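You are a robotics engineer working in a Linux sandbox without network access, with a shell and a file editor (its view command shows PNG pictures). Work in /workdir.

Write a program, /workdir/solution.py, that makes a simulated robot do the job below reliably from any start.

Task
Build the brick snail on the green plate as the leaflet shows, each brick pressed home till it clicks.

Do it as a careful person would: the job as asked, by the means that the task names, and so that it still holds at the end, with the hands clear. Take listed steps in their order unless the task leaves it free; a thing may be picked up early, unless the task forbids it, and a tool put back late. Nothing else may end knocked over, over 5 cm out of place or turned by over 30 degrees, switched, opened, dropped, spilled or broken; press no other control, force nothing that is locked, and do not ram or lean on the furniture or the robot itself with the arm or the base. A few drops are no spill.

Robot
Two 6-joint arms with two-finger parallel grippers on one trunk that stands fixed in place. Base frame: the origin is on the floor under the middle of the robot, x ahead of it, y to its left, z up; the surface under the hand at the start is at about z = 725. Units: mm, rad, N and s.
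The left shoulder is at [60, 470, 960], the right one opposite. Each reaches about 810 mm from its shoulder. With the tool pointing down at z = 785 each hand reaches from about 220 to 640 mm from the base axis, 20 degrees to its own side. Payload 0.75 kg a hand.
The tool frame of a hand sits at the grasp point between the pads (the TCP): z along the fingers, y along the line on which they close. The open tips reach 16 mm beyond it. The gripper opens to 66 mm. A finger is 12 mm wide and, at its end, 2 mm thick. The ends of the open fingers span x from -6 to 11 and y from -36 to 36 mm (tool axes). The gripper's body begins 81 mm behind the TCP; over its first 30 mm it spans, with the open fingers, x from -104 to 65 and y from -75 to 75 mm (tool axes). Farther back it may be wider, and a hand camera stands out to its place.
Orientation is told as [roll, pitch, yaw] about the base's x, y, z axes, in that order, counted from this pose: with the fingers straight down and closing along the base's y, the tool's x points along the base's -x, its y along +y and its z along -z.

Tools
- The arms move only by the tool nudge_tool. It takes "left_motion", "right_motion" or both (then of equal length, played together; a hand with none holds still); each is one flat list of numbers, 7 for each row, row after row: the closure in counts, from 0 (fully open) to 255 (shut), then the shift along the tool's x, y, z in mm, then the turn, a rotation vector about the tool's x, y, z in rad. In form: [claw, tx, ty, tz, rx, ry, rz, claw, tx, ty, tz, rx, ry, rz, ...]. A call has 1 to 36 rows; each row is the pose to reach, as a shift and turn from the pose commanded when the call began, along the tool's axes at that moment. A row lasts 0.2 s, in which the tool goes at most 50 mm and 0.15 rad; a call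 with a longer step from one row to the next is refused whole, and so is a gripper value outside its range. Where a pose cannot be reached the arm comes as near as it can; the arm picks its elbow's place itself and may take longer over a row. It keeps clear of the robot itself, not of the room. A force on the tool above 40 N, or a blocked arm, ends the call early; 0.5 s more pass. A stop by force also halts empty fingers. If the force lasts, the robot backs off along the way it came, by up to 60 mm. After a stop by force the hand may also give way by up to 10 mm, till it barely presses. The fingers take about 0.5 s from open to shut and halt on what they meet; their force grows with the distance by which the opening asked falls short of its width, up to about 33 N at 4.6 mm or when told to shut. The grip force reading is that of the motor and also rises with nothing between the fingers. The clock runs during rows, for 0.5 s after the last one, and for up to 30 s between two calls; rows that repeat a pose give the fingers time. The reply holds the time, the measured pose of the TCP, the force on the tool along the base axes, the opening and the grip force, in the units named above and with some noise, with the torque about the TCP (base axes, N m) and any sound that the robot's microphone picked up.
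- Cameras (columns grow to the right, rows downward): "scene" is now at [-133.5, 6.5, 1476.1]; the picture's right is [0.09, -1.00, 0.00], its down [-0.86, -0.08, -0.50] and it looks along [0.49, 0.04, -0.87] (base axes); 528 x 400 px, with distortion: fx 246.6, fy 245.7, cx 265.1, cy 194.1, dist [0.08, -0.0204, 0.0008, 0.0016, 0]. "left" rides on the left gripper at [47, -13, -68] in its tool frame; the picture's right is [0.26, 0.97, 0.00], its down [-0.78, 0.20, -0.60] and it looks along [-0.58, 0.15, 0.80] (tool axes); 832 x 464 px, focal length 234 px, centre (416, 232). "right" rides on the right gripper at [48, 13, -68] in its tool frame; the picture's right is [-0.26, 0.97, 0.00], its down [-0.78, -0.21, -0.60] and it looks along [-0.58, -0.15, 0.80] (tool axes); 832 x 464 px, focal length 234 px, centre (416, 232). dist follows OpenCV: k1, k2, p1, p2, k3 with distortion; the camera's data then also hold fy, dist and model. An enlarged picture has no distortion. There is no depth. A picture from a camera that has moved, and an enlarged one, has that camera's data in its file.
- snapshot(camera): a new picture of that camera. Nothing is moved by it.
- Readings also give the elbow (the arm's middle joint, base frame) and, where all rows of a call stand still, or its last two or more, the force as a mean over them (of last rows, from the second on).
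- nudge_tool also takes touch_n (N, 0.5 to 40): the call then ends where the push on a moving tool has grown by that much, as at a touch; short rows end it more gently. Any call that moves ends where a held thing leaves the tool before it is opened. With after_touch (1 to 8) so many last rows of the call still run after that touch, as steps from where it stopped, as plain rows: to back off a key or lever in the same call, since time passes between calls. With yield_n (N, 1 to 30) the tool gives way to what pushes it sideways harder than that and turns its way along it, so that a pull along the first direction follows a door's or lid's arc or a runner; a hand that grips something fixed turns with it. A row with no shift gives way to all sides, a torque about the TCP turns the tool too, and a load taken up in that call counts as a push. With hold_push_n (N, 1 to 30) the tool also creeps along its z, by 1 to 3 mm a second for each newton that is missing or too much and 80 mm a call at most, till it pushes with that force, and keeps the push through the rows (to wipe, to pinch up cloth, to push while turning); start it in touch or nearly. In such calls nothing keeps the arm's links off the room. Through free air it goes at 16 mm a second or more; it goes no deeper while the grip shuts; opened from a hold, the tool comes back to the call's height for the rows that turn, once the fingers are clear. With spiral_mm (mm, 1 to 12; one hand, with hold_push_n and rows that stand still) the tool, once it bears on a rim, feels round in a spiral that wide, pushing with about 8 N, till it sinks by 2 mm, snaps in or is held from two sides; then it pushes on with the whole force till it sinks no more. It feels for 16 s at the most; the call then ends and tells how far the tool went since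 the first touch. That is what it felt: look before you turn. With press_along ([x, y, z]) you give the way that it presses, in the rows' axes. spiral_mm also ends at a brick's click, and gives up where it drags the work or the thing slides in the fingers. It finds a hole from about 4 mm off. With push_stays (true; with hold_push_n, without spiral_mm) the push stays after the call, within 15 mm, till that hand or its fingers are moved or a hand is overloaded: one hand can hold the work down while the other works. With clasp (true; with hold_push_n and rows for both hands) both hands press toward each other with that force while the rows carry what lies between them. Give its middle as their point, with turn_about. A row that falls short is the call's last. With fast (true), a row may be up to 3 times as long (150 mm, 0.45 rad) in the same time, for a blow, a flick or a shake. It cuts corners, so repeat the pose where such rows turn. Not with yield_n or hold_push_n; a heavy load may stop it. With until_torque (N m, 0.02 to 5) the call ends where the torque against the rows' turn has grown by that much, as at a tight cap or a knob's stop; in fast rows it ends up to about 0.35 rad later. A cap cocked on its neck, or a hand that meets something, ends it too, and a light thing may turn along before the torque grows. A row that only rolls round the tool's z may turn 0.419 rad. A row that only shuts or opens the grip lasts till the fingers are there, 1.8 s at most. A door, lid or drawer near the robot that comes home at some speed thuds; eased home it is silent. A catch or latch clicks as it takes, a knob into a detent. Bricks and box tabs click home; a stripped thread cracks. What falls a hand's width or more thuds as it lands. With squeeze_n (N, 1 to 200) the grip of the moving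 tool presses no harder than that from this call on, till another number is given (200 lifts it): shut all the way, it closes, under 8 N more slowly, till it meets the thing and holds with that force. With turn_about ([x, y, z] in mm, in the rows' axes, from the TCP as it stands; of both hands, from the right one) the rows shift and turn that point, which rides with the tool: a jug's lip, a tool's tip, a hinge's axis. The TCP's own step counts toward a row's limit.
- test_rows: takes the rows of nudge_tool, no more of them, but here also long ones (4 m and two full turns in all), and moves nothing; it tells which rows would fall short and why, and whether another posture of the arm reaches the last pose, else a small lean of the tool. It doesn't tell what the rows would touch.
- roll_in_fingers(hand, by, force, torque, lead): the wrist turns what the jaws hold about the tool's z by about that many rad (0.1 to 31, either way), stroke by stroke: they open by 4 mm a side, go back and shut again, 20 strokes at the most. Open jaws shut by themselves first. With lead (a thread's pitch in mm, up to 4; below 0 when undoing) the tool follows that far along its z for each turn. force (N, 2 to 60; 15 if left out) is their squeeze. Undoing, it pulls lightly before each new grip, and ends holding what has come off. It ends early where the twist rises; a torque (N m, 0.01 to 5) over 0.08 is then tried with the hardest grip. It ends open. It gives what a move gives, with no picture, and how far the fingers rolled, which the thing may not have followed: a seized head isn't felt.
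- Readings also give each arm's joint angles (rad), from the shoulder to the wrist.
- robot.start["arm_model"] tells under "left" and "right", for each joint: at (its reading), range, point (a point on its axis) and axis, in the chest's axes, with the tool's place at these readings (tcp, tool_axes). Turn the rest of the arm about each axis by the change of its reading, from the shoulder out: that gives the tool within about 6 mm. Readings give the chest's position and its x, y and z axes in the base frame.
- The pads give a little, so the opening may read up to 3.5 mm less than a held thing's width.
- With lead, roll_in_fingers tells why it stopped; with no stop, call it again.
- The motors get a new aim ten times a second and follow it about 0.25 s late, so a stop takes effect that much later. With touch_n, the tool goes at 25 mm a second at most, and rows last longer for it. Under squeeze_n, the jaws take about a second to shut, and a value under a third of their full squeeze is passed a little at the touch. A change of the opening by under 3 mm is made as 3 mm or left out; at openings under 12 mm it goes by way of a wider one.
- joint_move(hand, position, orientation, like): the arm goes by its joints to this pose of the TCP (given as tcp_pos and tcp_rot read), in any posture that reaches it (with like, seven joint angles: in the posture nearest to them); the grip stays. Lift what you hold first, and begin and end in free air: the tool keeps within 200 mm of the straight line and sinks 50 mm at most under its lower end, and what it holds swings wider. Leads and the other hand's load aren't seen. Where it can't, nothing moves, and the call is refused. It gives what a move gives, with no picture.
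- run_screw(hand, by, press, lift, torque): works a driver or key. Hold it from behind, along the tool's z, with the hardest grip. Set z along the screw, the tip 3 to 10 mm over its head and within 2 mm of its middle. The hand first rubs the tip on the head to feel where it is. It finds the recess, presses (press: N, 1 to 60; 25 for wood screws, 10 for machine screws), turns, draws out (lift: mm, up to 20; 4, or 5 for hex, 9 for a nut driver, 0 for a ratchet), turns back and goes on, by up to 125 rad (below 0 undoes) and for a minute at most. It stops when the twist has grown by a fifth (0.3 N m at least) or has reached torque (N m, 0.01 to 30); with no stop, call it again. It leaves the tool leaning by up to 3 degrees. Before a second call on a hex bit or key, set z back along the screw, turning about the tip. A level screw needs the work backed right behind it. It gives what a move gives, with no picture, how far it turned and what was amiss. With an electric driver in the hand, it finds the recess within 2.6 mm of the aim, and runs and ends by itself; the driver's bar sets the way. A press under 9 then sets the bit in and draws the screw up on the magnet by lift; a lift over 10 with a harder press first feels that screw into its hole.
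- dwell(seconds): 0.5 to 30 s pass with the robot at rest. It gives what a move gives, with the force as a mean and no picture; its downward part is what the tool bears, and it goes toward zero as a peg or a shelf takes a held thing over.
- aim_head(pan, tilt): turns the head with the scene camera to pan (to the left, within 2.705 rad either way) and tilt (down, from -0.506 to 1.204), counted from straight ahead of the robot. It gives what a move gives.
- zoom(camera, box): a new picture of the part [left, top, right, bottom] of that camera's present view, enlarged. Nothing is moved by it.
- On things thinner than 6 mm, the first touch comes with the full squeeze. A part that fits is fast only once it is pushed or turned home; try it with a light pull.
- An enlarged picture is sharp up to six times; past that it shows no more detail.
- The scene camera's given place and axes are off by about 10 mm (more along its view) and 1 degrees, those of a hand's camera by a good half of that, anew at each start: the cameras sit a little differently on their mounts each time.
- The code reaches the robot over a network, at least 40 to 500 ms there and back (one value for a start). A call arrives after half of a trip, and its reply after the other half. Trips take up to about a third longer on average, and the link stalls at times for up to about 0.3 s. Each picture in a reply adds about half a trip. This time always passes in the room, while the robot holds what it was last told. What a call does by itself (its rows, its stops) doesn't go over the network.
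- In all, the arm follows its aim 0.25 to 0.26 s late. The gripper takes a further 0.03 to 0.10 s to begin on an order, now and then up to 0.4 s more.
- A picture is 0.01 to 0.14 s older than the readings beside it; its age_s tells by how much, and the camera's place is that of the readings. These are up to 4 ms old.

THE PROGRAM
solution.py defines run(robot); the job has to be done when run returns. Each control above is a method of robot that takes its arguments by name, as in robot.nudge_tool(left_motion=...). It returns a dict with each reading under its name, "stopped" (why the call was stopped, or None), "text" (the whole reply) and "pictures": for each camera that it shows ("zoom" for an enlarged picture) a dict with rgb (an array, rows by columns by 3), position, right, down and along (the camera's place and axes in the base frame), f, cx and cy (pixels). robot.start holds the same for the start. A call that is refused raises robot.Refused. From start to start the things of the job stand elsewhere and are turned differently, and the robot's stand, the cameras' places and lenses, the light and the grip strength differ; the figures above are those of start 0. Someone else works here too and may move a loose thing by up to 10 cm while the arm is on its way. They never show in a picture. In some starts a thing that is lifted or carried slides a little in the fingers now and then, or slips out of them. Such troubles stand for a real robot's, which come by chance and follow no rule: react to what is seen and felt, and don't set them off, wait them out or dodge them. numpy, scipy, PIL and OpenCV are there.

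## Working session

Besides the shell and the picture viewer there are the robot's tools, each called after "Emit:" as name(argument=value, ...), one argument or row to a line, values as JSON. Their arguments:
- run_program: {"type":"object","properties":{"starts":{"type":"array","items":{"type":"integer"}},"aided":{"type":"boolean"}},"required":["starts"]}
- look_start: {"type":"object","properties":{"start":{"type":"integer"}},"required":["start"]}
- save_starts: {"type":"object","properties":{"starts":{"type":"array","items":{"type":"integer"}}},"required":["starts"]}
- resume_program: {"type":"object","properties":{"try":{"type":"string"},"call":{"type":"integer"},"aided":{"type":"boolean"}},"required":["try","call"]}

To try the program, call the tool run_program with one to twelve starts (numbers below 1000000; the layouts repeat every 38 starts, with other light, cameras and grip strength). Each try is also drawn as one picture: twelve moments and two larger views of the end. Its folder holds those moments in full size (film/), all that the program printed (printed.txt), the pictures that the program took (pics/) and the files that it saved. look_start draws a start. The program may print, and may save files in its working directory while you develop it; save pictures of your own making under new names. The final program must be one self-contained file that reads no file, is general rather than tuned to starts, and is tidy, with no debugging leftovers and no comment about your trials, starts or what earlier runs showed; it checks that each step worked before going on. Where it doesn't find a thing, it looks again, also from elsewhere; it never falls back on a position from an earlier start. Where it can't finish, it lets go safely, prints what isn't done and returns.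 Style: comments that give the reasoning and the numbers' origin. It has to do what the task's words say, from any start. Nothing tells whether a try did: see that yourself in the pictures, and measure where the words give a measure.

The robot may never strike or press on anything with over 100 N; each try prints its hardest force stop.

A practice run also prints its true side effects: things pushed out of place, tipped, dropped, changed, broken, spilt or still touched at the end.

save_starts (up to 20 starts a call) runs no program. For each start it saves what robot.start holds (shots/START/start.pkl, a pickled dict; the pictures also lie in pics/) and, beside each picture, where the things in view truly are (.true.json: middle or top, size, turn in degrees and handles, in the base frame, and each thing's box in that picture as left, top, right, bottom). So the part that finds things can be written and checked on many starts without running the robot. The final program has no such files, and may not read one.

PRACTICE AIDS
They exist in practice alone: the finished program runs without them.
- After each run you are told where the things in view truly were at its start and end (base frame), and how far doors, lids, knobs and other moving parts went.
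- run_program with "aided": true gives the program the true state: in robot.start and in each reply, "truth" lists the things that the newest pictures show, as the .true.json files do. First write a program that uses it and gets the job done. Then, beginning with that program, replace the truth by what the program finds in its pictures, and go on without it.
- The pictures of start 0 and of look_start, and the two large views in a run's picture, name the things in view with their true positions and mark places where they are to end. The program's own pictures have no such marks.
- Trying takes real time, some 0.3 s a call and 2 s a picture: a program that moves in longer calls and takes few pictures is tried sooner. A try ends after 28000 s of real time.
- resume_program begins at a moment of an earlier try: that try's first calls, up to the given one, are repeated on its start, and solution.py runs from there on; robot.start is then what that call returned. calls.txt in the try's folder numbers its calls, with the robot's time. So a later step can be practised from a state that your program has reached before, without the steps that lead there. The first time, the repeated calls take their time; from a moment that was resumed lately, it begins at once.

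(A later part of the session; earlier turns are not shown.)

```bash
cd /workdir; cat src/c_arm.py
```

```text
# ---------------------------------------------------------------- the arms

JOINTS = [0, 1, 3, 4, 5, 6]                  # the third of the seven readings is no joint
WRIST = 200.0                                # from the TCP back to the wrist's centre
REACH = 592.0                                # from shoulder to wrist: 606 with a straight elbow, which has no give left
OPEN = 65.8

# Friction and weight keep a joint off its command: these are reading minus command after a move up the joint's scale
# and after one down it. STIFFNESS (N mm / rad) is the torque that the readings show for each rad of that lag.
LAG = np.array([[-2, -6, -7, -5, -1, -1], [2.5, 36, 0, 0, 5, 3]]) * 1e-3
STIFFNESS = np.array([200, 235, 350, 50, 90, 15]) * 1e3
USUAL_OFFSET = np.array([0.025, 0.015, 0.025, 0.04, 0.04, 0.06])       # the tool lies 2 to 6 degrees off its readings

# A held brick, with its pose in the tool's frame: as last seen, and as last measured in an enlarged view.
Load = namedtuple('Load', 'kind colour pose measured')


class Arm:
    """One arm with its hand and camera. q is what the joints read, cmd what they are told, q + offset where they are."""

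    def __init__(self, rig, name):
        self.rig, self.name, start = rig, name, rig.robot.start
        model, chest = start['arm_model'][name], frame(np.transpose(start['chest axes']), start['chest position'])
        self.zero, self.points = np.array(model['at'])[JOINTS], apply(chest, model['point'])[JOINTS]
        self.axes = np.array(model['axis'])[JOINTS] @ chest[:3, :3].T
        self.axes /= np.linalg.norm(self.axes, axis=1)[:, None]
        self.tool = chest @ frame(Rotation.from_matrix(np.transpose(model['tool_axes'])).as_matrix(), model['tcp'])
        self.shoulder = self.points[1]
        self.offset, self.sights, self.claw, self.load, self.parked = np.zeros(6), [], 0, None, False
        self.read(start)
        self.cmd, self.balance = self.q, np.ones(3, np.float32)
        self.mount = self.stated_mount = inv(self.fk(self.q)) @ View(start['pictures'][name]).pose

    def read(self, reply):
        R = Rotation.from_euler('xyz', reply[self.name + '_tcp_rot']).as_matrix() @ FINGERS_DOWN
        self.q = self.ik(frame(R, reply[self.name + '_tcp_pos']), np.array(reply[self.name + '_joint angles'])[JOINTS])
        self.width, self.force = reply[self.name + '_gripper_width'], reply[self.name + '_wrist_force'][2]

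    def chain(self, q):
        """The tool's pose and its Jacobian."""
        T, axes, points = np.eye(4), [], []
        for axis, point, angle in zip(self.axes, self.points, q - self.zero):
            axes.append(T[:3, :3] @ axis)
            points.append(apply(T, point))
            R = rot(axis * angle)
            T = T @ frame(R, point - R @ point)
        T = T @ self.tool
        return T, np.c_[np.cross(axes, T[:3, 3] - points), axes].T

    def fk(self, q):
        return self.chain(q)[0]

    def ik(self, goal, q):
        weight = np.array([1, 1, 1, WRIST, WRIST, WRIST])
        for _ in range(40):
            T, J = self.chain(q)
            error, J = weight * np.r_[goal[:3, 3] - T[:3, 3], rotvec(goal[:3, :3] @ T[:3, :3].T)], weight[:, None] * J
            if np.linalg.norm(error) < 0.005:
                break
            step = np.linalg.solve(J.T @ J + np.eye(6), J.T @ error)
            q = q + step * min(1, 0.4 / np.abs(step).max())
        return q

    @property
    def pose(self):
        return self.fk(self.q + self.offset)

    def stretch(self, T):
        """From the shoulder to the wrist, with the tool at T."""
        return T[:3, 3] - WRIST * T[:3, 2] - self.shoulder

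    def strain(self, T):
        """How awkward a pose is: 0 at ease, about 4 at the end of the reach or of the last joint's range."""
        stretch = self.stretch(T)
        reach, roll = np.linalg.norm(stretch), abs(wrap(lean_and_yaw(T)[1] - bearing(stretch)))
        if not 200 < reach < REACH or roll > 2.75:               # the last joint ends at 3.05
            return np.inf
        return (max(reach - 540, 0) / 25) ** 2 + (max(roll - 2.15, 0) / 0.3) ** 2

    def within_reach(self, T):
        """The pose T, drawn level toward the shoulder if it lies too far out."""
        stretch = self.stretch(T)
        most = np.sqrt(max((REACH + 4) ** 2 - stretch[2] ** 2, 1))
        return at(*stretch[:2] * min(most / np.linalg.norm(stretch[:2]) - 1, 0)) @ T

    def line(self, A, B, step=40.0):
        """Poses on the straight way from A to B. The hand turns the way round that the last joint's range allows."""
        (lean_a, yaw_a), (lean_b, yaw_b) = lean_and_yaw(A), lean_and_yaw(B)
        yaw_a, yaw_b = (out + wrap(yaw - out) for yaw, out in ((yaw_a, bearing(self.stretch(A))), (yaw_b, bearing(self.stretch(B)))))
        way, turn = B[:3, 3] - A[:3, 3], np.hypot(yaw_b - yaw_a, np.linalg.norm(lean_b - lean_a))
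        n = int(max(np.linalg.norm(way) / step, turn / 0.135)) + 1
        return [frame(rot(lean_a + (lean_b - lean_a) * t) @ rot([0, 0, yaw_a + (yaw_b - yaw_a) * t]) @ FINGERS_DOWN,
                      A[:3, 3] + way * t) for t in np.arange(1, n + 1) / n]

    def rows(self, origin, aims):
        return [round(float(v), 6) for T in aims for v in (self.claw, *untwist(inv(origin) @ T))]

    def play(self, aims, pressing=False):
        """Command these poses in turn. Only a press may be stopped by force."""
        origin, queue = self.fk(self.cmd), []
        for a, b in zip([origin] + aims, aims):                   # a row may go 50 mm and 0.15 rad
            d = untwist(inv(a) @ b)
            n = int(max(np.linalg.norm(d[:3]) / 48, np.linalg.norm(d[3:]) / 0.145)) + 1
            queue += [a @ twist(d * i / n) for i in range(1, n + 1)]
        self.parked = False
        while queue:
            batch, queue = queue[:21], queue[21:]                 # 21 rows stay within half a turn
            reply = self.rig.call('nudge_tool', **{self.name + '_motion': self.rows(origin, batch)})
            if reply['stopped']:
                self.cmd = self.q
                if not pressing or 'force' not in reply['stopped']:
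                    raise Trouble(reply['stopped'])
                break
            for origin in batch:
                self.cmd = self.ik(origin, self.cmd)
        if self.load and not self.holds():
            raise Trouble('the brick has left the fingers')

    def go(self, *goals, step=40.0):
        """Move through free air by way of these poses, with each joint's lag made up for."""
        path = [T for A, B in zip((self.pose,) + goals, goals) for T in self.line(A, B, step)]
        path[-1:] = self.line(([self.pose] + path)[-2], path[-1], 20.0)        # ease off, or the joints overshoot
        self.cmd = self.q - np.clip(self.q - self.cmd, LAG[0] - 0.007, LAG[1] + 0.007)   # the robot may have given way
        q, cmd, aims = self.q, self.cmd, []
        for T in path:
            wanted = self.ik(self.within_reach(T), q + self.offset) - self.offset
            moves = np.abs(wanted - q) > 0.001
            cmd = np.where(moves, wanted - np.where(wanted > q, *LAG), cmd)
            q = np.where(moves, wanted, q)
            aims.append(self.fk(cmd))
        self.play(aims)

    def shift(self, way):
        """A short step without any turn, which the robot follows more exactly than one that turns."""
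        here = self.q + self.offset
        there = self.fk(self.cmd + self.ik(at(*way) @ self.pose, here) - here)
        aim = self.fk(self.cmd)
        n = int(np.linalg.norm(way) / 4) + 1
        self.play([at(*(there[:3, 3] - aim[:3, 3]) * i / n) @ aim for i in range(1, n + 1)])

    def push(self, force, point):
        """Bring the force read on the tool to this value, pressing straight down at a point.

        A command that simply lies lower would also push sideways, as the joints aren't equally soft, and drag the
        plate. So each joint is wound up by just the torque that it has to bear."""
        T, J = self.chain(self.q + self.offset)
        lever = (J[:3].T + np.cross(J[3:].T, point - T[:3, 3]))[:, 2]
        wind = -lever * (force - self.force) / STIFFNESS
        self.play([self.fk(self.cmd + wind * t) for t in (0.5, 1)], pressing=True)

    def grip(self, opening):
        claw = int(np.clip(round(255 * (1 - opening / OPEN)), 0, 255))
        if claw != self.claw:
            self.claw = claw
            self.play([self.fk(self.cmd)])

    def holds(self):
        return abs(self.width - 2 * SHAPES[self.load.kind].half[1] + 1) < 3.5        # the pads give about 1 mm

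    def clear_of_body(self, T):
        """Whether the robot would let the tool come down to T. Its platform ends at about x = 160."""
        if T[0, 3] > 300:
            return True
        above = self.within_reach(raised(T, 90))
        rows = self.rows(self.pose, self.line(self.pose, above)[::-3][::-1] + [raised(T, -8)])
        return 'fall short' not in self.rig.call('test_rows', **{self.name + '_motion': rows})['text']

    def look(self, centre=None, radius=None):
        """The hand camera's view, enlarged round a point if one is given."""
        box = None
        if centre is not None:
            picture = self.rig.robot.start['pictures'][self.name]
            middle, p = np.array([picture['cx'], picture['cy']]), apply(inv(self.pose @ self.mount), centre)
            half = middle * min(radius * picture['f'] / p[2] / middle[1], 1)
            spot = np.clip(p[:2] / p[2] * picture['f'] + middle, half, 2 * middle - half)
            box = np.r_[spot - half, spot + half]
        view = self.rig.picture(self.name, box)
        self.q = self.ik(view.pose @ inv(self.stated_mount), self.q)
        view.pose, view.balance = self.pose @ self.mount, self.balance
        view.blockers = [(FINGER_BULK[side], inv(self.mount) @ at(y=side * self.width / 2), 1.5) for side in (1, -1)]
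        return view

    def learn(self, X):
        """Correct the offsets that tilt and lift the tool by a sight of the plate, which lies flat on the table."""
        self.sights.append((self.q, self.mount @ X))

        def errors(middle):
            offset = np.r_[self.offset[0], middle, self.offset[5]]
            plates = np.array([self.fk(q + offset) @ Y for q, Y in self.sights[-5:]])
            return np.r_[plates[:, :2, 2].ravel() / 0.005, (plates[:, 2, 3] - TABLE) / 1.5, offset / USUAL_OFFSET]

        self.offset[1:5] = least_squares(errors, self.offset[1:5], x_scale=0.02).x


class Rig:
    """The robot: keeps both arms' readings up to date and counts the bricks that it has heard click home."""

    def __init__(self, robot):
        self.robot, self.home = robot, 0
        self.arms = [Arm(self, 'left'), Arm(self, 'right')]

    def call(self, control, **arguments):
        try:
            reply = getattr(self.robot, control)(**arguments)
        except self.robot.Refused as refusal:
            raise Trouble(f'{control} was refused: {refusal}') from None
        if 'left_tcp_pos' in reply:
            for arm in self.arms:
                arm.read(reply)
        heard = ' '.join(line for line in reply['text'].splitlines() if line.startswith('heard'))
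        self.home += heard.count('click') - heard.count('pop')    # a brick that is pried loose pops
        return reply

    def picture(self, camera, box=None):
        if box is None:
            return View(self.call('snapshot', camera=camera)['pictures'][camera])
        return View(self.call('zoom', camera=camera, box=[float(v) for v in box])['pictures']['zoom'])
```

```bash
cd /workdir; sed -n 1,330p src/d_builder.py
```

```text
# ---------------------------------------------------------------- choosing how to move a brick

# One leg of a brick's way: the tool's pose at the pick, how the brick then sits in the hand, and the spot where it is
# set down for another leg (None if it goes to its seat).
Leg = namedtuple('Leg', 'cost arm brick grasp held spot')
PITCHES, ROLLS = np.radians([0, 12, -12, 24, -24]), np.radians([0, 10, -10, 18, -18])
PLAY = 13.0                                  # the fingers open this much wider than a brick, to fit between neighbours
SURE = 0.57                                  # true bricks score 0.6 to 0.9 in find_bricks, shadows and floor less


def grasp_of(kind, turn, pitch=0.0, roll=0.0):
    """The tool's pose in a brick's frame. The tips hold its upper half, which keeps them above the trays' rims."""
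    tips = (1.2 if kind == 'tile' else 9.0) + 4.8 * abs(np.sin(pitch))
    return at(z=tips, yaw=turn) @ frame(FINGERS_DOWN @ rot([0, pitch, 0]) @ rot([roll, 0, 0])) @ at(z=-TIP)


def lean_cost(kind, pitch):
    """A lean gains reach, but is worse to see and to press with, most of all for the thin tile."""
    return (18 * abs(pitch) + 30 * pitch ** 2) * (1.6 if kind == 'tile' else 1)


def pick_turns(kind):
    return np.arange(0, 2 * np.pi - 0.01, dict(slope=np.pi, round=np.pi / 4).get(kind, TURN_OF_SYMMETRY[kind]))


def seat_turns(kind, turn):
    """The fingers go down on both sides of the snail's wall; for an eye, before and behind it, clear of the other."""
    return [turn] if kind == 'slope' else np.array([0, np.pi]) + (np.pi / 2 if kind == 'round' else 0)


def hand_points(opening):
    """Points on the fingers, the camera and the gripper's body (tool axes), from the measures given for them."""
    fingers = [(x * across, side * (opening / 2 + y), z) for x in (-1, 1) for side in (-1, 1)
               for across, y, z in ((5, 1, TIP), (9, 7, 4), (14, 15, -14), (26, 28, -42))]
    camera = product((30, 65), (-30, 0, 30), [-50])
    body = product(np.linspace(-104, 65, 7), np.linspace(-75, 75, 6), [-81])
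    return np.array([*fingers, *camera, *body])


def crowding(T, kind, things):
    """How deep (mm) the open hand at T would reach into the things [(shape, pose)], with 3 mm to spare."""
    P, depth = apply(T, hand_points(2 * SHAPES[kind].half[1] + PLAY)), 0.0
    for shape, pose in things:
        if np.linalg.norm(pose[:2, 3] - T[:2, 3]) < 150:
            under = pose[2, 3] + shape.top + STUD_H - P[:, 2]
            depth = max(depth, 3 + np.minimum(under, -outside(pose, shape.half, P)).max())
    return depth


# ---------------------------------------------------------------- the job

TABLE_AREA = (170, -620), (720, 620)         # all of the table that the arms can reach
TOUCH = STUD_H + 0.9                         # the last height over the seat at which a brick is still steered


class Builder:
    def __init__(self, robot):
        self.rig = Rig(robot)
        self.arms = self.rig.arms
        self.built, self.parts = [], alone('plate')              # the steps done, and their model in the plate's frame
        self.plate, self.bricks, self.room, self.scene_error, self.calibrated = None, [], {}, np.zeros(3), False

    # ---- getting about

    def snail(self):
        return [(shape, self.plate @ A) for shape, A in self.parts]

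    def lifted(self, T):
        """The tool's pose, raised if need be till a held brick, 26 mm under the TCP, is well above everything."""
        tops = [TRAY_FLOOR + BRICK_H]
        if self.plate is not None:                               # the snail counts in full from 50 mm off
            tops += [pose[2, 3] + shape.top - max(outside(pose, shape.half, T[:3, 3]) - 50, 0) for shape, pose in self.snail()]
        return raised(T, max(max(tops) + 50 - T[2, 3], 0))

    def travel(self, arm, goal, climb=True):
        """Straight up, across above the loose bricks and the snail, and straight down to the goal."""
        self.make_way(arm)
        start = self.lifted(arm.pose)
        arm.go(*[start, *map(self.lifted, arm.line(start, goal))] * int(climb), goal)

    def make_way(self, arm):
        for other in self.arms:
            if other is not arm:
                self.park(other)

    def park(self, arm):
        """Out to the arm's own side, where it hides nothing from the scene camera and is in nobody's way."""
        if not arm.parked:
            arm.go(raised(arm.pose, max(870 - arm.pose[2, 3], 0)), pointing_down([300, arm.shoulder[1], 1000], 0))
            arm.parked = True

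    # ---- finding things

    def survey(self):
        """Find the plate, the loose bricks and the free room with the scene camera."""
        for arm in self.arms:
            self.park(arm)
        self.rig.call('aim_head', pan=0.0, tilt=0.95)
        whole, views = self.rig.picture('scene'), []
        for y in (320, 0, -320):                                 # three enlargements span the table
            middle, half = whole.project(apply(inv(whole.pose), [410, y, TABLE])), 0.33 * whole.f * whole.size / whole.size[0]
            views.append(self.rig.picture('scene', np.r_[middle - half, middle + half]))
        balance = table_balance(np.vstack([view.rgb for view in views]))
        for view in views:
            view.pose, view.balance = at(*-self.scene_error) @ view.pose, balance
        plate = find_plate(Overhead(views, *TABLE_AREA, TABLE + PLATE_H), self.parts, self.plate)
        if plate is None:
            raise Trouble("the plate isn't to be seen")
        self.plate = level(plate, TABLE)
        for view in views:                                       # the plate's size tells the camera's true height
            view.pose = raised(view.pose, TABLE - plate[2, 3])
            self.hide_snail(view)
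        above = Overhead(views, *TABLE_AREA, TRAY_RIM - 5)
        self.bricks = find_bricks(above, KINDS_OF, self.plate)
        self.room = {TABLE: above.room('wood'), TRAY_FLOOR: above.room('pale') - 10}       # less a tray's rim

    def hide_snail(self, view, margin=1.5):
        view.blockers = view.blockers + [(shape, inv(view.pose) @ pose, margin) for shape, pose in self.snail()[1:]]

    def calibrate_camera(self, arm):
        """The hand's camera looks at its own fingers, with the table behind them."""
        side = np.sign(arm.shoulder[1])
        for y, yaw in ((300, 0), (150, 0.8), (350, -0.8)):
            self.travel(arm, pointing_down([330, side * y, TABLE + 150], side * yaw))
            view = arm.look()
            mount, score = find_mount(view, arm.stated_mount, arm.width)
            if score > 0.6:
                arm.mount, arm.balance = mount, table_balance(view.rgb)
                return
        raise Trouble(f"the {arm.name} camera doesn't make out its fingers")

    def calibrate(self):
        """Each hand looks at the plate. That ties both arms and the scene camera together."""
        for arm in self.arms:
            self.calibrate_camera(arm)
            out = self.plate[:3, 3] - arm.shoulder
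            distance, back = np.hypot(*out[:2]), WRIST + 140
            lean = np.arcsin(np.clip((distance - 530) / back, 0, 0.7))          # from afar it points at the plate
            self.travel(arm, self.plate @ at(yaw=bearing(out) - bearing(self.plate[:, 0]))
                        @ frame(FINGERS_DOWN @ rot([0, -lean, 0])) @ at(z=WRIST - back))
            self.find_snail_again(arm, arm.look())

        def errors(x):                                           # the plate's place, and each arm's offsets
            plate, rows = self.plate @ at(x[0], x[1], 0, x[2]), [x[:3] / [20, 20, 0.02]]
            for arm, offset in zip(self.arms, x[3:].reshape(2, 6)):
                q, Y = arm.sights[-1]
                rows += [untwist(inv(plate) @ arm.fk(q + offset) @ Y) / [2, 2, 1.5, 0.005, 0.005, 0.01], offset / USUAL_OFFSET]
            return np.concatenate(rows)

        x = least_squares(errors, np.zeros(15), x_scale=[10, 10] + [0.02] * 13).x
        if np.hypot(*x[:2]) > 50 or np.abs(errors(x)).max() > 4:
            raise Trouble('the plate was moved while the hands looked at it')
        self.arms[0].offset, self.arms[1].offset = x[3:].reshape(2, 6)
        self.scene_error -= self.plate[:3, :3] @ [x[0], x[1], 0]

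    def find_snail_again(self, arm, view):
        """The plate's pose from a wide view. It may have been moved by 100 mm."""
        X = inv(view.pose) @ level(self.plate, TABLE)
        found = find_snail(view, self.parts, X, 40, np.radians([-5, 0, 5]))
        if found.score < 0.52:
            found = best_of([found, find_snail(view, self.parts, X, 130, np.radians(np.arange(-44, 45, 4)))])
        if found.score < FAIR_FIT:
            raise Trouble("the hand's camera doesn't find the plate")
        arm.learn(found.X)
        view.pose = arm.pose @ arm.mount
        return view.pose @ found.X

    def look_round(self, view, colour):
        """Put what a hand's view shows of one colour in the place of what was known there."""
        self.hide_snail(view)
        centre = view.pose[:2, 3].round()
        above = Overhead([view], centre - 260, centre + 260, TRAY_RIM)
        for new in find_bricks(above, [colour], self.plate):
            if new.score > SURE:
                self.bricks = [b for b in self.bricks if np.linalg.norm(b.pose[:2, 3] - new.pose[:2, 3]) > 14 or b.colour != colour] + [new]

    def scout(self, kind, colour):
        """Look for a brick with the hands' cameras, also back toward the platform, which hides a strip of table."""
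        for arm in self.arms:
            side = np.sign(arm.shoulder[1])
            for x, y, yaw in ((330, 330, 2.2), (330, 120, 1.5), (420, 300, 0)):
                self.travel(arm, pointing_down([x, side * y, TABLE + 170], -side * yaw))
                self.look_round(arm.look(), colour)
                if any(b[:2] == (kind, colour) and b.score > SURE for b in self.bricks):
                    return

    def forget(self, brick):
        self.bricks = [b for b in self.bricks if b is not brick]

    # ---- planning

    def picks(self, brick, rolls=ROLLS):
        """Ways to take a brick as (cost, arm, turn, pitch, roll)."""
        things = self.snail() + [(SHAPES[b.kind], b.pose) for b in self.bricks if b is not brick]
        for arm, turn, pitch, roll in product(self.arms, pick_turns(brick.kind), PITCHES, rolls):
            T = brick.pose @ grasp_of(brick.kind, turn, pitch, roll)
            cost = arm.strain(T) + lean_cost(brick.kind, pitch) + (6 + 20 * abs(roll) if roll else 0)
            if cost < np.inf:
                yield cost + crowding(T, brick.kind, things) / 2, arm, turn, pitch, roll

    def seatings(self, arm, kind, seat, turn, pitch):
        """Ways to set a brick on its seat as (cost, its pose in the hand)."""
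        grasps = [grasp_of(kind, t, pitch) for t in seat_turns(kind, turn)]
        return [(2 * arm.strain(level(self.plate, TABLE) @ seat @ G), inv(G)) for G in grasps]

    def direct_legs(self, brick, seat, rolls=ROLLS):
        for cost, arm, turn, pitch, roll in self.picks(brick, rolls):
            for more, held in self.seatings(arm, brick.kind, seat, turn, pitch):
                yield Leg(cost + more, arm, brick, grasp_of(brick.kind, turn, pitch, roll), held, None)

    def spots(self, kind, near):
        """A few free places for a brick, as (x, y, z), those with the least near(place) first."""
        need, places = np.linalg.norm(SHAPES[kind].half) + 22, []
        for (z, room), x, y in product(self.room.items(), range(275, 560, 15), range(-450, 451, 15)):
            p, spare = np.array([x, y, z]), room[y - TABLE_AREA[0][1], x - TABLE_AREA[0][0]] - need
            spare = min(spare, outside(self.plate, SHAPES['plate'].half, p) - need)
            if spare > -12 and all(np.linalg.norm(b.pose[:3, 3] - p) > need + SHAPES[b.kind].half[0] for b in self.bricks):
                places.append((near(p) + max(-spare, 0) / 2, p))
        chosen = []
        for _, p in sorted(places, key=lambda place: place[0]):
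            if len(chosen) < 4 and all(np.linalg.norm(p - other) > 40 for other in chosen):
                chosen.append(p)
        return chosen

    def relay_legs(self, brick, seat):
        """First legs to a spot that both arms reach, from where the brick can go on to its seat."""
        picks = sorted(self.picks(brick), key=lambda pick: pick[0])[:30]
        shared = self.spots(brick.kind, lambda p: sum(arm.strain(pointing_down(p + TIP * UP, 0)) for arm in self.arms)
                            if abs(p[1]) < 70 else 50 + abs(p[1]) / 10)
        for p, yaw in product(shared, np.arange(0, TURN_OF_SYMMETRY[brick.kind] - 0.01, np.pi / 4)):
            onward = min((leg.cost for leg in self.direct_legs(brick._replace(pose=at(*p, yaw)), seat, [0])), default=np.inf)
            for (cost, arm, turn, pitch, roll), spin in product(picks, np.arange(0, 2 * np.pi - 0.01, max(TURN_OF_SYMMETRY[brick.kind], np.pi / 4))):
                spot, G = at(*p, yaw + spin), grasp_of(brick.kind, turn, pitch)
                cost += 7 + onward + arm.strain(spot @ G)         # a second pick is worth a fair lean
                if cost < np.inf:
                    cost += crowding(spot @ G, brick.kind, self.snail()) / 2
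                yield Leg(cost, arm, brick, grasp_of(brick.kind, turn, pitch, roll), inv(G), spot)

    def plan(self, step):
        """The best next leg for any brick that this step can use, or None."""
        bricks, seat = [b for b in self.bricks if b[:2] == step[:2]], seat_of(step)
        bricks = [b for b in bricks if b.score > SURE] or bricks
        legs = [leg for b in bricks for leg in self.direct_legs(b, seat)]
        legs += [leg for b in bricks for leg in self.relay_legs(b, seat)]
        tested = set()
        for leg in sorted((leg for leg in legs if leg.cost < np.inf), key=lambda leg: leg.cost):
            T = leg.brick.pose @ leg.grasp
            if T.tobytes() not in tested:
                tested.add(T.tobytes())
                self.make_way(leg.arm)
                if leg.arm.clear_of_body(T):
                    return leg
        return None

    def choose_head(self):
        """The plate is the same from both ends, so the head goes where the arms have it easiest."""
        def effort(turn):
            return sum(min(min(cost + lean_cost(step.kind, pitch), 100) for arm, t, pitch in product(self.arms, pick_turns(step.kind), PITCHES)
                           for cost, _ in self.seatings(arm, step.kind, at(yaw=turn) @ seat_of(step), t, pitch))
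                       for step in STEPS)

        self.plate = self.plate @ at(yaw=min((0, np.pi), key=effort))

    # ---- taking a brick and putting it down

    def spy(self, arm, brick, view, reach):
        """The brick's pose from a view of it, or None if it is no longer there."""
        self.hide_snail(view)
        yaws = [0] if brick.kind == 'round' else np.radians(np.arange(-9, 10, 3))
        found = match_brick(view, brick.kind, brick.colour, brick.pose, reach, yaws)
        pose = view.pose @ found.X
        return level(pose, pose[2, 3]) if found.score > GOOD_FIT else None

    def fetch(self, leg):
        """Take the leg's brick. False if it isn't where it was; what the hand saw is then noted instead."""
        arm, brick = leg.arm, leg.brick
        self.forget(brick)
        arm.grip(OPEN)
        self.travel(arm, raised(brick.pose @ leg.grasp, 75))
        view = arm.look()
        pose = self.spy(arm, brick, view, 28)
        if pose is not None:
            arm.grip(2 * SHAPES[brick.kind].half[1] + PLAY)
            arm.go(raised(pose @ leg.grasp, 28))
            pose = self.spy(arm, brick._replace(pose=pose), arm.look(apply(pose, [0, 0, 12]), 55), 8)
        if pose is None:
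            arm.grip(OPEN)
            arm.go(raised(brick.pose @ leg.grasp, 140))
            self.look_round(arm.look(), brick.colour)
            return False
        self.take(arm, brick, pose @ leg.grasp, leg.held)
        arm.go(raised(arm.pose, 30), step=15)
        self.feel(arm)
        return True

    def take(self, arm, brick, goal, held):
        """Bring the fingers down round a brick and shut them. A move ends up to 5 mm off, so short steps follow."""
        arm.go(raised(goal, 23), step=15)
        rest = arm.force
        for h, allowed in ((20, 2), (18, 2.5), (17, 3), (8, 0), (0, 1.8), (0, 1.8), (0, 1.8)):
            miss = apply(raised(goal, h), [0, 0, TIP]) - apply(arm.pose, [0, 0, TIP])
            if np.hypot(*miss[:2]) > allowed or h == 0 and abs(miss[2]) > (1 if brick.kind == 'tile' else 2):
                arm.shift(miss)
            if arm.force > rest + 12:
                raise Trouble('the fingers have met something')
        arm.grip(0)
        arm.load = Load(brick.kind, brick.colour, held, held)
        if not arm.holds():
            raise Trouble(f'the fingers closed to {arm.width} mm')

    def feel(self, arm):
        """Measure how the brick sits in the hand. Between the pads it can slide along x and z and turn about y."""
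        kind, colour, _, pose = arm.load
        view = arm.look(apply(arm.pose @ pose, [0, 0, 10]), SHAPES[kind].half[0] + 18)
        parts, sigma = alone(kind), [3, 3, 3, 0.015, 0.015, 0.015]
        best = fit(view, parts, inv(arm.mount) @ pose, sigma, (1, 0.7, 0.5, 0.3, 0.25))
        if best.score < 0.75:
            for z, pitch in product((0, 4, -4), (0, 0.12, -0.12, 0.24, -0.24)):
                start = inv(arm.mount) @ at(z=TIP) @ frame(rot([0, pitch, 0]), (0, 0, z - TIP)) @ pose
                for rough in search(view, parts, start, 9, [0], colour):
                    other = fit(view, parts, rough.X, sigma, (1.5, 1, 0.7, 0.5, 0.3, 0.25))
                    best = best_of([best, Fit(other.X, other.score - (0.06 if pitch else 0.02))])
            best = fit(view, parts, best.X, sigma, (0.7, 0.5, 0.3, 0.25))
        if best.score < GOOD_FIT:
            raise Trouble("the held brick can't be made out")
        arm.load = Load(kind, colour, arm.mount @ best.X, arm.mount @ best.X)

    def lower(self, arm, most):
        """Down in short steps till the tool lags 4 mm behind them, which is about 6 N; False if it meets nothing."""
        z = arm.pose[2, 3]
```

```bash
cd /workdir; sed -n 330,640p src/d_builder.py
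```

```text
        z = arm.pose[2, 3]
        for down in np.arange(2.5, most + 5, 2.5):
            arm.shift([0, 0, -2.5])
            if arm.pose[2, 3] - (z - down) > 4:
                return True
        return False

    def let_go(self, arm):
        arm.load = None
        arm.grip(min(arm.width + PLAY + 2, OPEN))
        arm.go(raised(arm.pose, 35), step=12)

    def put_down(self, arm, spot):
        self.travel(arm, raised(spot, 25) @ inv(arm.load.pose))
        self.feel(arm)
        arm.go(raised(spot, 12) @ inv(arm.load.pose), step=10)
        arm.shift([0, 0, spot[2, 3] + 2 - (arm.pose @ arm.load.pose)[2, 3]])
        if not self.lower(arm, 10):
            raise Trouble('the brick meets no table')
        pose = arm.pose @ arm.load.pose
        self.bricks.append(Brick(arm.load.kind, arm.load.colour, level(pose, spot[2, 3]), 1.0))
        self.let_go(arm)

    # ---- setting a brick on the snail

    def vantage(self, arm, goal):
        """Go above the goal, but so far back that the camera sees the plate's near edge and can count its studs."""
        plate = level(self.plate, TABLE)
        eye = inv(plate) @ goal @ frame(p=arm.mount[:3, 3])
        back = eye[:2, 0] / np.linalg.norm(eye[:2, 0])           # the picture ends 8 degrees behind the fingers' way
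        foot = eye[:2, 3] - eye[:2, 2] * eye[2, 3] / eye[2, 2]
        self.travel(arm, at(*plate[:2, :2] @ back * max(np.abs(back) @ SHAPES['plate'].half - back @ foot, 0)) @ self.lifted(goal))

    def approach(self, arm, seat):
        """Bring the held brick over the plate, and find that afresh."""
        self.vantage(arm, raised(level(self.plate, TABLE) @ seat, 45) @ inv(arm.load.pose))
        view = arm.look()
        self.mask_load(arm, view)
        self.plate = self.find_snail_again(arm, view)

    def mask_load(self, arm, view):
        """Follow the held brick in a view and mask it. Its depth is poorly seen there, so that stays as measured."""
        shape, X = SHAPES[arm.load.kind], inv(arm.mount) @ arm.load.measured
        found = fit(view, alone(arm.load.kind), X, [0.3, 0.3, 0.3, 0.005, 0.005, 0.005], (1, 0.7, 0.5, 0.3, 0.25))
        arm.load = arm.load._replace(pose=arm.mount @ found.X)
        if found.score < 0.5 or np.linalg.norm(found.X[:3, 3] - X[:3, 3]) > 0.45:       # it has slid
            self.feel(arm)
        view.blockers = view.blockers + [(shape, inv(arm.mount) @ arm.load.pose, 2.5)]

    def sight(self, arm, seat, *other_places):
        """Fit the held brick and the snail to one picture. False if the snail isn't where it was."""
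        view = arm.look(apply(self.plate @ seat, [0, 0, 10]), 50 if arm.load.kind == 'round' else 80)
        self.mask_load(arm, view)
        return self.follow_snail(view, *other_places)

    def follow_snail(self, view, *other_places):
        found = best_of(fit(view, self.parts, inv(view.pose) @ plate, [4, 4, 4, 0.03, 0.03, 0.03], (2.5, 2, 1.5, 1, 0.7, 0.5, 0.3, 0.3))
                        for plate in (self.plate, *other_places))
        if found.score > 0.5:
            self.plate = view.pose @ found.X
        return found.score > 0.5

    def misfit(self, arm, seat):
        """The held brick's shift and turn from its seat, in the seat's axes."""
        d = untwist(inv(self.plate @ seat) @ arm.pose @ arm.load.pose)
        return d * [1, 1, 1, 1, 1, arm.load.kind != 'round']

    def slant(self, arm, seat):
        """How far the way down to the seat leans, in mm along the seat's x and y for each mm of height.

        A joint that has to reverse first stands still for 2 to 20 mm of command. So the brick comes in on a slant
        that keeps every joint turning one way, even with corrections added, and from the side that has no neighbour."""
        here = self.plate @ seat
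        q = arm.ik(here @ inv(arm.load.pose), arm.q + arm.offset)
        rates = np.linalg.inv(arm.chain(q)[1])[[0, 1, 2, 4], :3] @ here[:3, :3]
        shape, options = SHAPES[arm.load.kind], [0.45 * np.array([np.cos(a), np.sin(a)]) for a in np.arange(0, 6.28, np.pi / 12)]
        for other, A in self.parts[1:]:
            way = apply(inv(seat), A[:3, 3])
            if way[2] > -1 and (np.abs(way[:2]) < shape.half + other.half + 5).all():
                options = [s for s in options if s @ way[:2] < -0.15 * np.linalg.norm(way[:2])]
        return max(options, key=lambda s: (np.abs(rates @ [*s, 1]) / np.linalg.norm(rates[:, :2], axis=1)).min())

    def land(self, arm, seat):
        """One go at bringing the brick down onto its studs, which catch it from about 1 mm off.

        The joints read in steps of 0.1 degrees, nearly 1 mm at the tool, so every step is steered by a picture."""
        slant, shape = self.slant(arm, seat), SHAPES[arm.load.kind]

        def goal(h):
            return self.plate @ seat @ at(*slant * max(h - TOUCH + 0.3, 0), h, self.spin(arm, seat)) @ inv(arm.load.pose)

        def step(h):
            arm.shift((goal(h) @ arm.load.pose - arm.pose @ arm.load.pose)[:3, 3])
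            return self.sight(arm, seat)

        def off():
            d = self.misfit(arm, seat)
            return np.hypot(*d[:2]) + 0.5 * abs(d[5]) * (shape.half[0] - 8)

        self.travel(arm, goal(36), climb=self.misfit(arm, seat)[2] > 30)
        for again in (True, True, False):                        # all turning is done up here
            arm.go(goal(24), step=6)
            if not self.sight(arm, seat):
                return False
            d = self.misfit(arm, seat)
            if not again or np.hypot(*d[3:5]) < 0.014 and abs(d[5]) * shape.half[0] < 0.4:
                break
            arm.go(goal(36), step=15)
        if not all(step(h) for h in (15, 10, 7.3, TOUCH)):
            return False
        for _ in range(2):                                       # it can go on along the slant, but not back
            d = self.misfit(arm, seat)
            if off() > 0.55 and d[:2] @ slant > -0.3 and not step(min(d[2], TOUCH) - 0.3):
                return False
        if off() > 0.75:
            return False
        arm.shift((self.plate @ seat)[:3, 2] * (2.8 - self.misfit(arm, seat)[2]))
        arm.push(arm.force + 5, (self.plate @ seat)[:3, 3])
        return self.sight(arm, seat) and off() < (1.2 if arm.load.kind == 'round' else 0.9)

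    def spin(self, arm, seat):
        """A round brick has no turn of its own, so the hand's is kept square to the seat."""
        if arm.load.kind != 'round':
            return 0.0
        across = (inv(arm.load.pose))[:3, 1]
        return wrap(2 * -bearing(across)) / 2

    def loose(self, held=0):
        """How many bricks have yet to click."""
        return len(self.built) + held - self.rig.home

    def press(self, arm, kind, point, firmly):
        """Press harder step by step till all has clicked, then ease off, which can pry a brick loose again.

        One stud takes about 10 N, four take 20 N and eight 30 N. Much more would make a brick that has missed its
        studs skid off, so it is only used on one that is known to sit on them. The robot stops a move at 40 N."""
        forces = (13, 17, 22, 27, 31) if kind == 'round' else (20, 26, 31, 35, 38, 45)
        held = arm.load is not None
        for _ in range(3):
            loose = self.loose(held)
            for force in forces if firmly else forces[:4 if kind == 'long' else 3]:
                if self.loose(held) >= max(loose, 1):
                    arm.push(force, point)
            clicked = self.loose(held) < loose
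            for _ in range(5):                                   # by halves: over 35 N the robot eases off by itself
                if arm.force > 6:
                    arm.push(max(arm.force / 2 - 3, 3), point)
            if not clicked or self.loose(held) <= 0:
                return

    def caught(self, arm, seat):
        """Lift the brick a little. If it has caught its studs the snail comes along, and is then set back.

        None if the snail isn't seen in either place."""
        start, in_hand = arm.pose, inv(arm.pose) @ self.plate
        for _ in range(3):
            if arm.pose[2, 3] < start[2, 3] + 6:
                arm.go(raised(arm.pose, 9), step=4)
        if not self.sight(arm, seat, arm.pose @ in_hand):
            return None
        if self.misfit(arm, seat)[2] > TOUCH + 1:
            return False
        in_hand = inv(arm.pose) @ self.plate
        self.lower(arm, arm.pose[2, 3] - start[2, 3] + 30)
        self.plate = arm.pose @ in_hand
        return True

    def place(self, arm, step):
        """Set the held brick on its seat, press it and let go."""
        seat, caught = seat_of(step), None
        try:
            for _ in range(12):
                if caught is None:
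                    self.approach(arm, seat)
                if self.land(arm, seat):
                    self.press(arm, step.kind, (self.plate @ seat)[:3, 3], firmly=False)
                if self.loose(1) <= 0:
                    return
                caught = self.caught(arm, seat)
                if caught:
                    return self.press(arm, step.kind, (self.plate @ seat)[:3, 3], firmly=True)
            raise Trouble("the brick doesn't find its studs")
        finally:                                                 # on its studs it would take the snail along
            if arm.load and self.misfit(arm, seat)[2] < TOUCH + 1:
                self.let_go(arm)

    def inspect(self, arm, step):
        """With the hand clear above a seat: the shift and turn of the brick there, or None if there is none."""
        seat = seat_of(step)
        others = alone('plate') + [(SHAPES[s.kind], seat_of(s)) for s in self.built if s != step]
        arm.grip(OPEN)
        view = arm.look(apply(self.plate @ seat, [0, 0, 10]), 60 if step.kind == 'round' else 80)
        fingers = view.blockers
        view.blockers = fingers + [(SHAPES[step.kind], inv(view.pose) @ self.plate @ seat, 4)]
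        if not self.follow_snail(view):
            self.plate = self.find_snail_again(arm, view)
        view.blockers = fingers + [(shape, inv(view.pose) @ self.plate @ A, -0.3) for shape, A in others[1:]]
        X = inv(view.pose) @ self.plate @ seat
        found = best_of(fit(view, alone(step.kind), X @ at(z=z), [0.3, 0.3, 3, 0.03, 0.03, 0.01], (1, 0.7, 0.5, 0.3, 0.25))
                        for z in (0, 3))
        return untwist(inv(X) @ found.X) if found.score > GOOD_FIT else None

    def note(self, built):
        self.built = built
        self.parts = alone('plate') + [(SHAPES[step.kind], seat_of(step)) for step in built]

    def press_again(self, step):
        """Press a brick that sits on its studs with the shut fingertips, on its middle or between a slope's studs."""
        shape, seat = SHAPES[step.kind], seat_of(step)
        point = seat @ at(-8 * (step.kind == 'slope'), 0, shape.top + STUD_H * (step.kind == 'round'))
        ways = [(arm, point @ at(yaw=turn) @ frame(FINGERS_DOWN @ rot([0, pitch, 0])) @ at(z=-TIP), pitch)
                for arm, turn, pitch in product(self.arms, seat_turns(step.kind, 0), PITCHES)]
        arm, tool, _ = min(ways, key=lambda way: way[0].strain(self.plate @ way[1]) + lean_cost(step.kind, way[2]))
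        arm.grip(OPEN)
        self.vantage(arm, raised(self.plate @ tool, 45))
        self.plate = self.find_snail_again(arm, arm.look())
        self.travel(arm, raised(self.plate @ tool, 22))
        if self.inspect(arm, step) is None:
            self.note([s for s in self.built if s != step])
            raise Trouble(f'the {step.colour} {step.kind} brick has come off')
        arm.grip(0)
        for h in (15, 10, 6):
            arm.shift((raised(self.plate @ tool, h) - arm.pose)[:3, 3])
        if self.lower(arm, 10):
            self.press(arm, step.kind, (self.plate @ point)[:3, 3], firmly=True)
        arm.go(raised(arm.pose, 25), step=12)

    def secure(self):
        """A pop doesn't tell which brick came loose, so the uppermost ones are pressed, the newest first."""
        def covers(a, b):
            return a.layer > b.layer and (np.abs([a.x - b.x, a.y - b.y]) < SHAPES[a.kind].half + SHAPES[b.kind].half).all()

        uppermost = [b for b in self.built[::-1] if not any(covers(a, b) for a in self.built)]
        for step in uppermost[:1] + uppermost:
            if self.loose() > 0:
                self.press_again(step)

    def add(self, step):
        """Bring a brick to its seat, by as many legs as that takes."""
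        for _ in range(6):
            leg = self.plan(step)
            if leg is None:
                self.scout(step.kind, step.colour)
                leg = self.plan(step)
            if leg is None:
                raise Trouble('none is to be had')
            if not self.fetch(leg):
                continue
            if leg.spot is not None:
                self.put_down(leg.arm, leg.spot)
                continue
            self.place(leg.arm, step)
            if self.loose(1) > 0 and self.inspect(leg.arm, step) is None:
                raise Trouble("it isn't on its seat")
            self.note(self.built + [step])
            return
        raise Trouble("it doesn't get to the plate")

    def clear_up(self):
        """Set down what a hand still holds, and let go."""
        for arm in self.arms:
            if arm.load and arm.holds():
                spots = self.spots(arm.load.kind, lambda p: arm.strain(pointing_down(p + TIP * UP, 0)) + np.linalg.norm(p - arm.pose[:3, 3]) / 50)
                self.put_down(arm, at(*spots[0], bearing((arm.pose @ arm.load.pose)[:, 0])))
            elif not arm.parked:
                self.let_go(arm)
            arm.grip(OPEN)

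    def missing(self):
        return [step for step in STEPS if step not in self.built]

    def build(self):
        """Go on from wherever the job stands."""
        self.survey()
        if not self.calibrated:
            self.calibrate()
            self.survey()
            self.choose_head()
            self.calibrated = True
        self.secure()
        while self.missing():
            self.add(self.missing()[0])
            self.secure()
        if self.loose() > 0:
            raise Trouble("a brick hasn't clicked")


def run(robot):
    builder, setbacks = Builder(robot), []
    while setbacks.count(len(builder.built)) < 5 and len(setbacks) < 25:
        try:
            if setbacks:
                builder.clear_up()
            builder.build()
            print('The snail is built.')
            break
        except Trouble as trouble:
            setbacks.append(len(builder.built))
            print(f'After {len(builder.built)} bricks: {trouble}')
    else:
        print('Not done:', ', '.join(f'{step.colour} {step.kind}' for step in builder.missing()) or 'a brick is not pressed home')
    for arm in builder.arms:
        try:
            builder.park(arm)
        except Trouble as trouble:
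            print(f'The {arm.name} hand is not parked: {trouble}')
```

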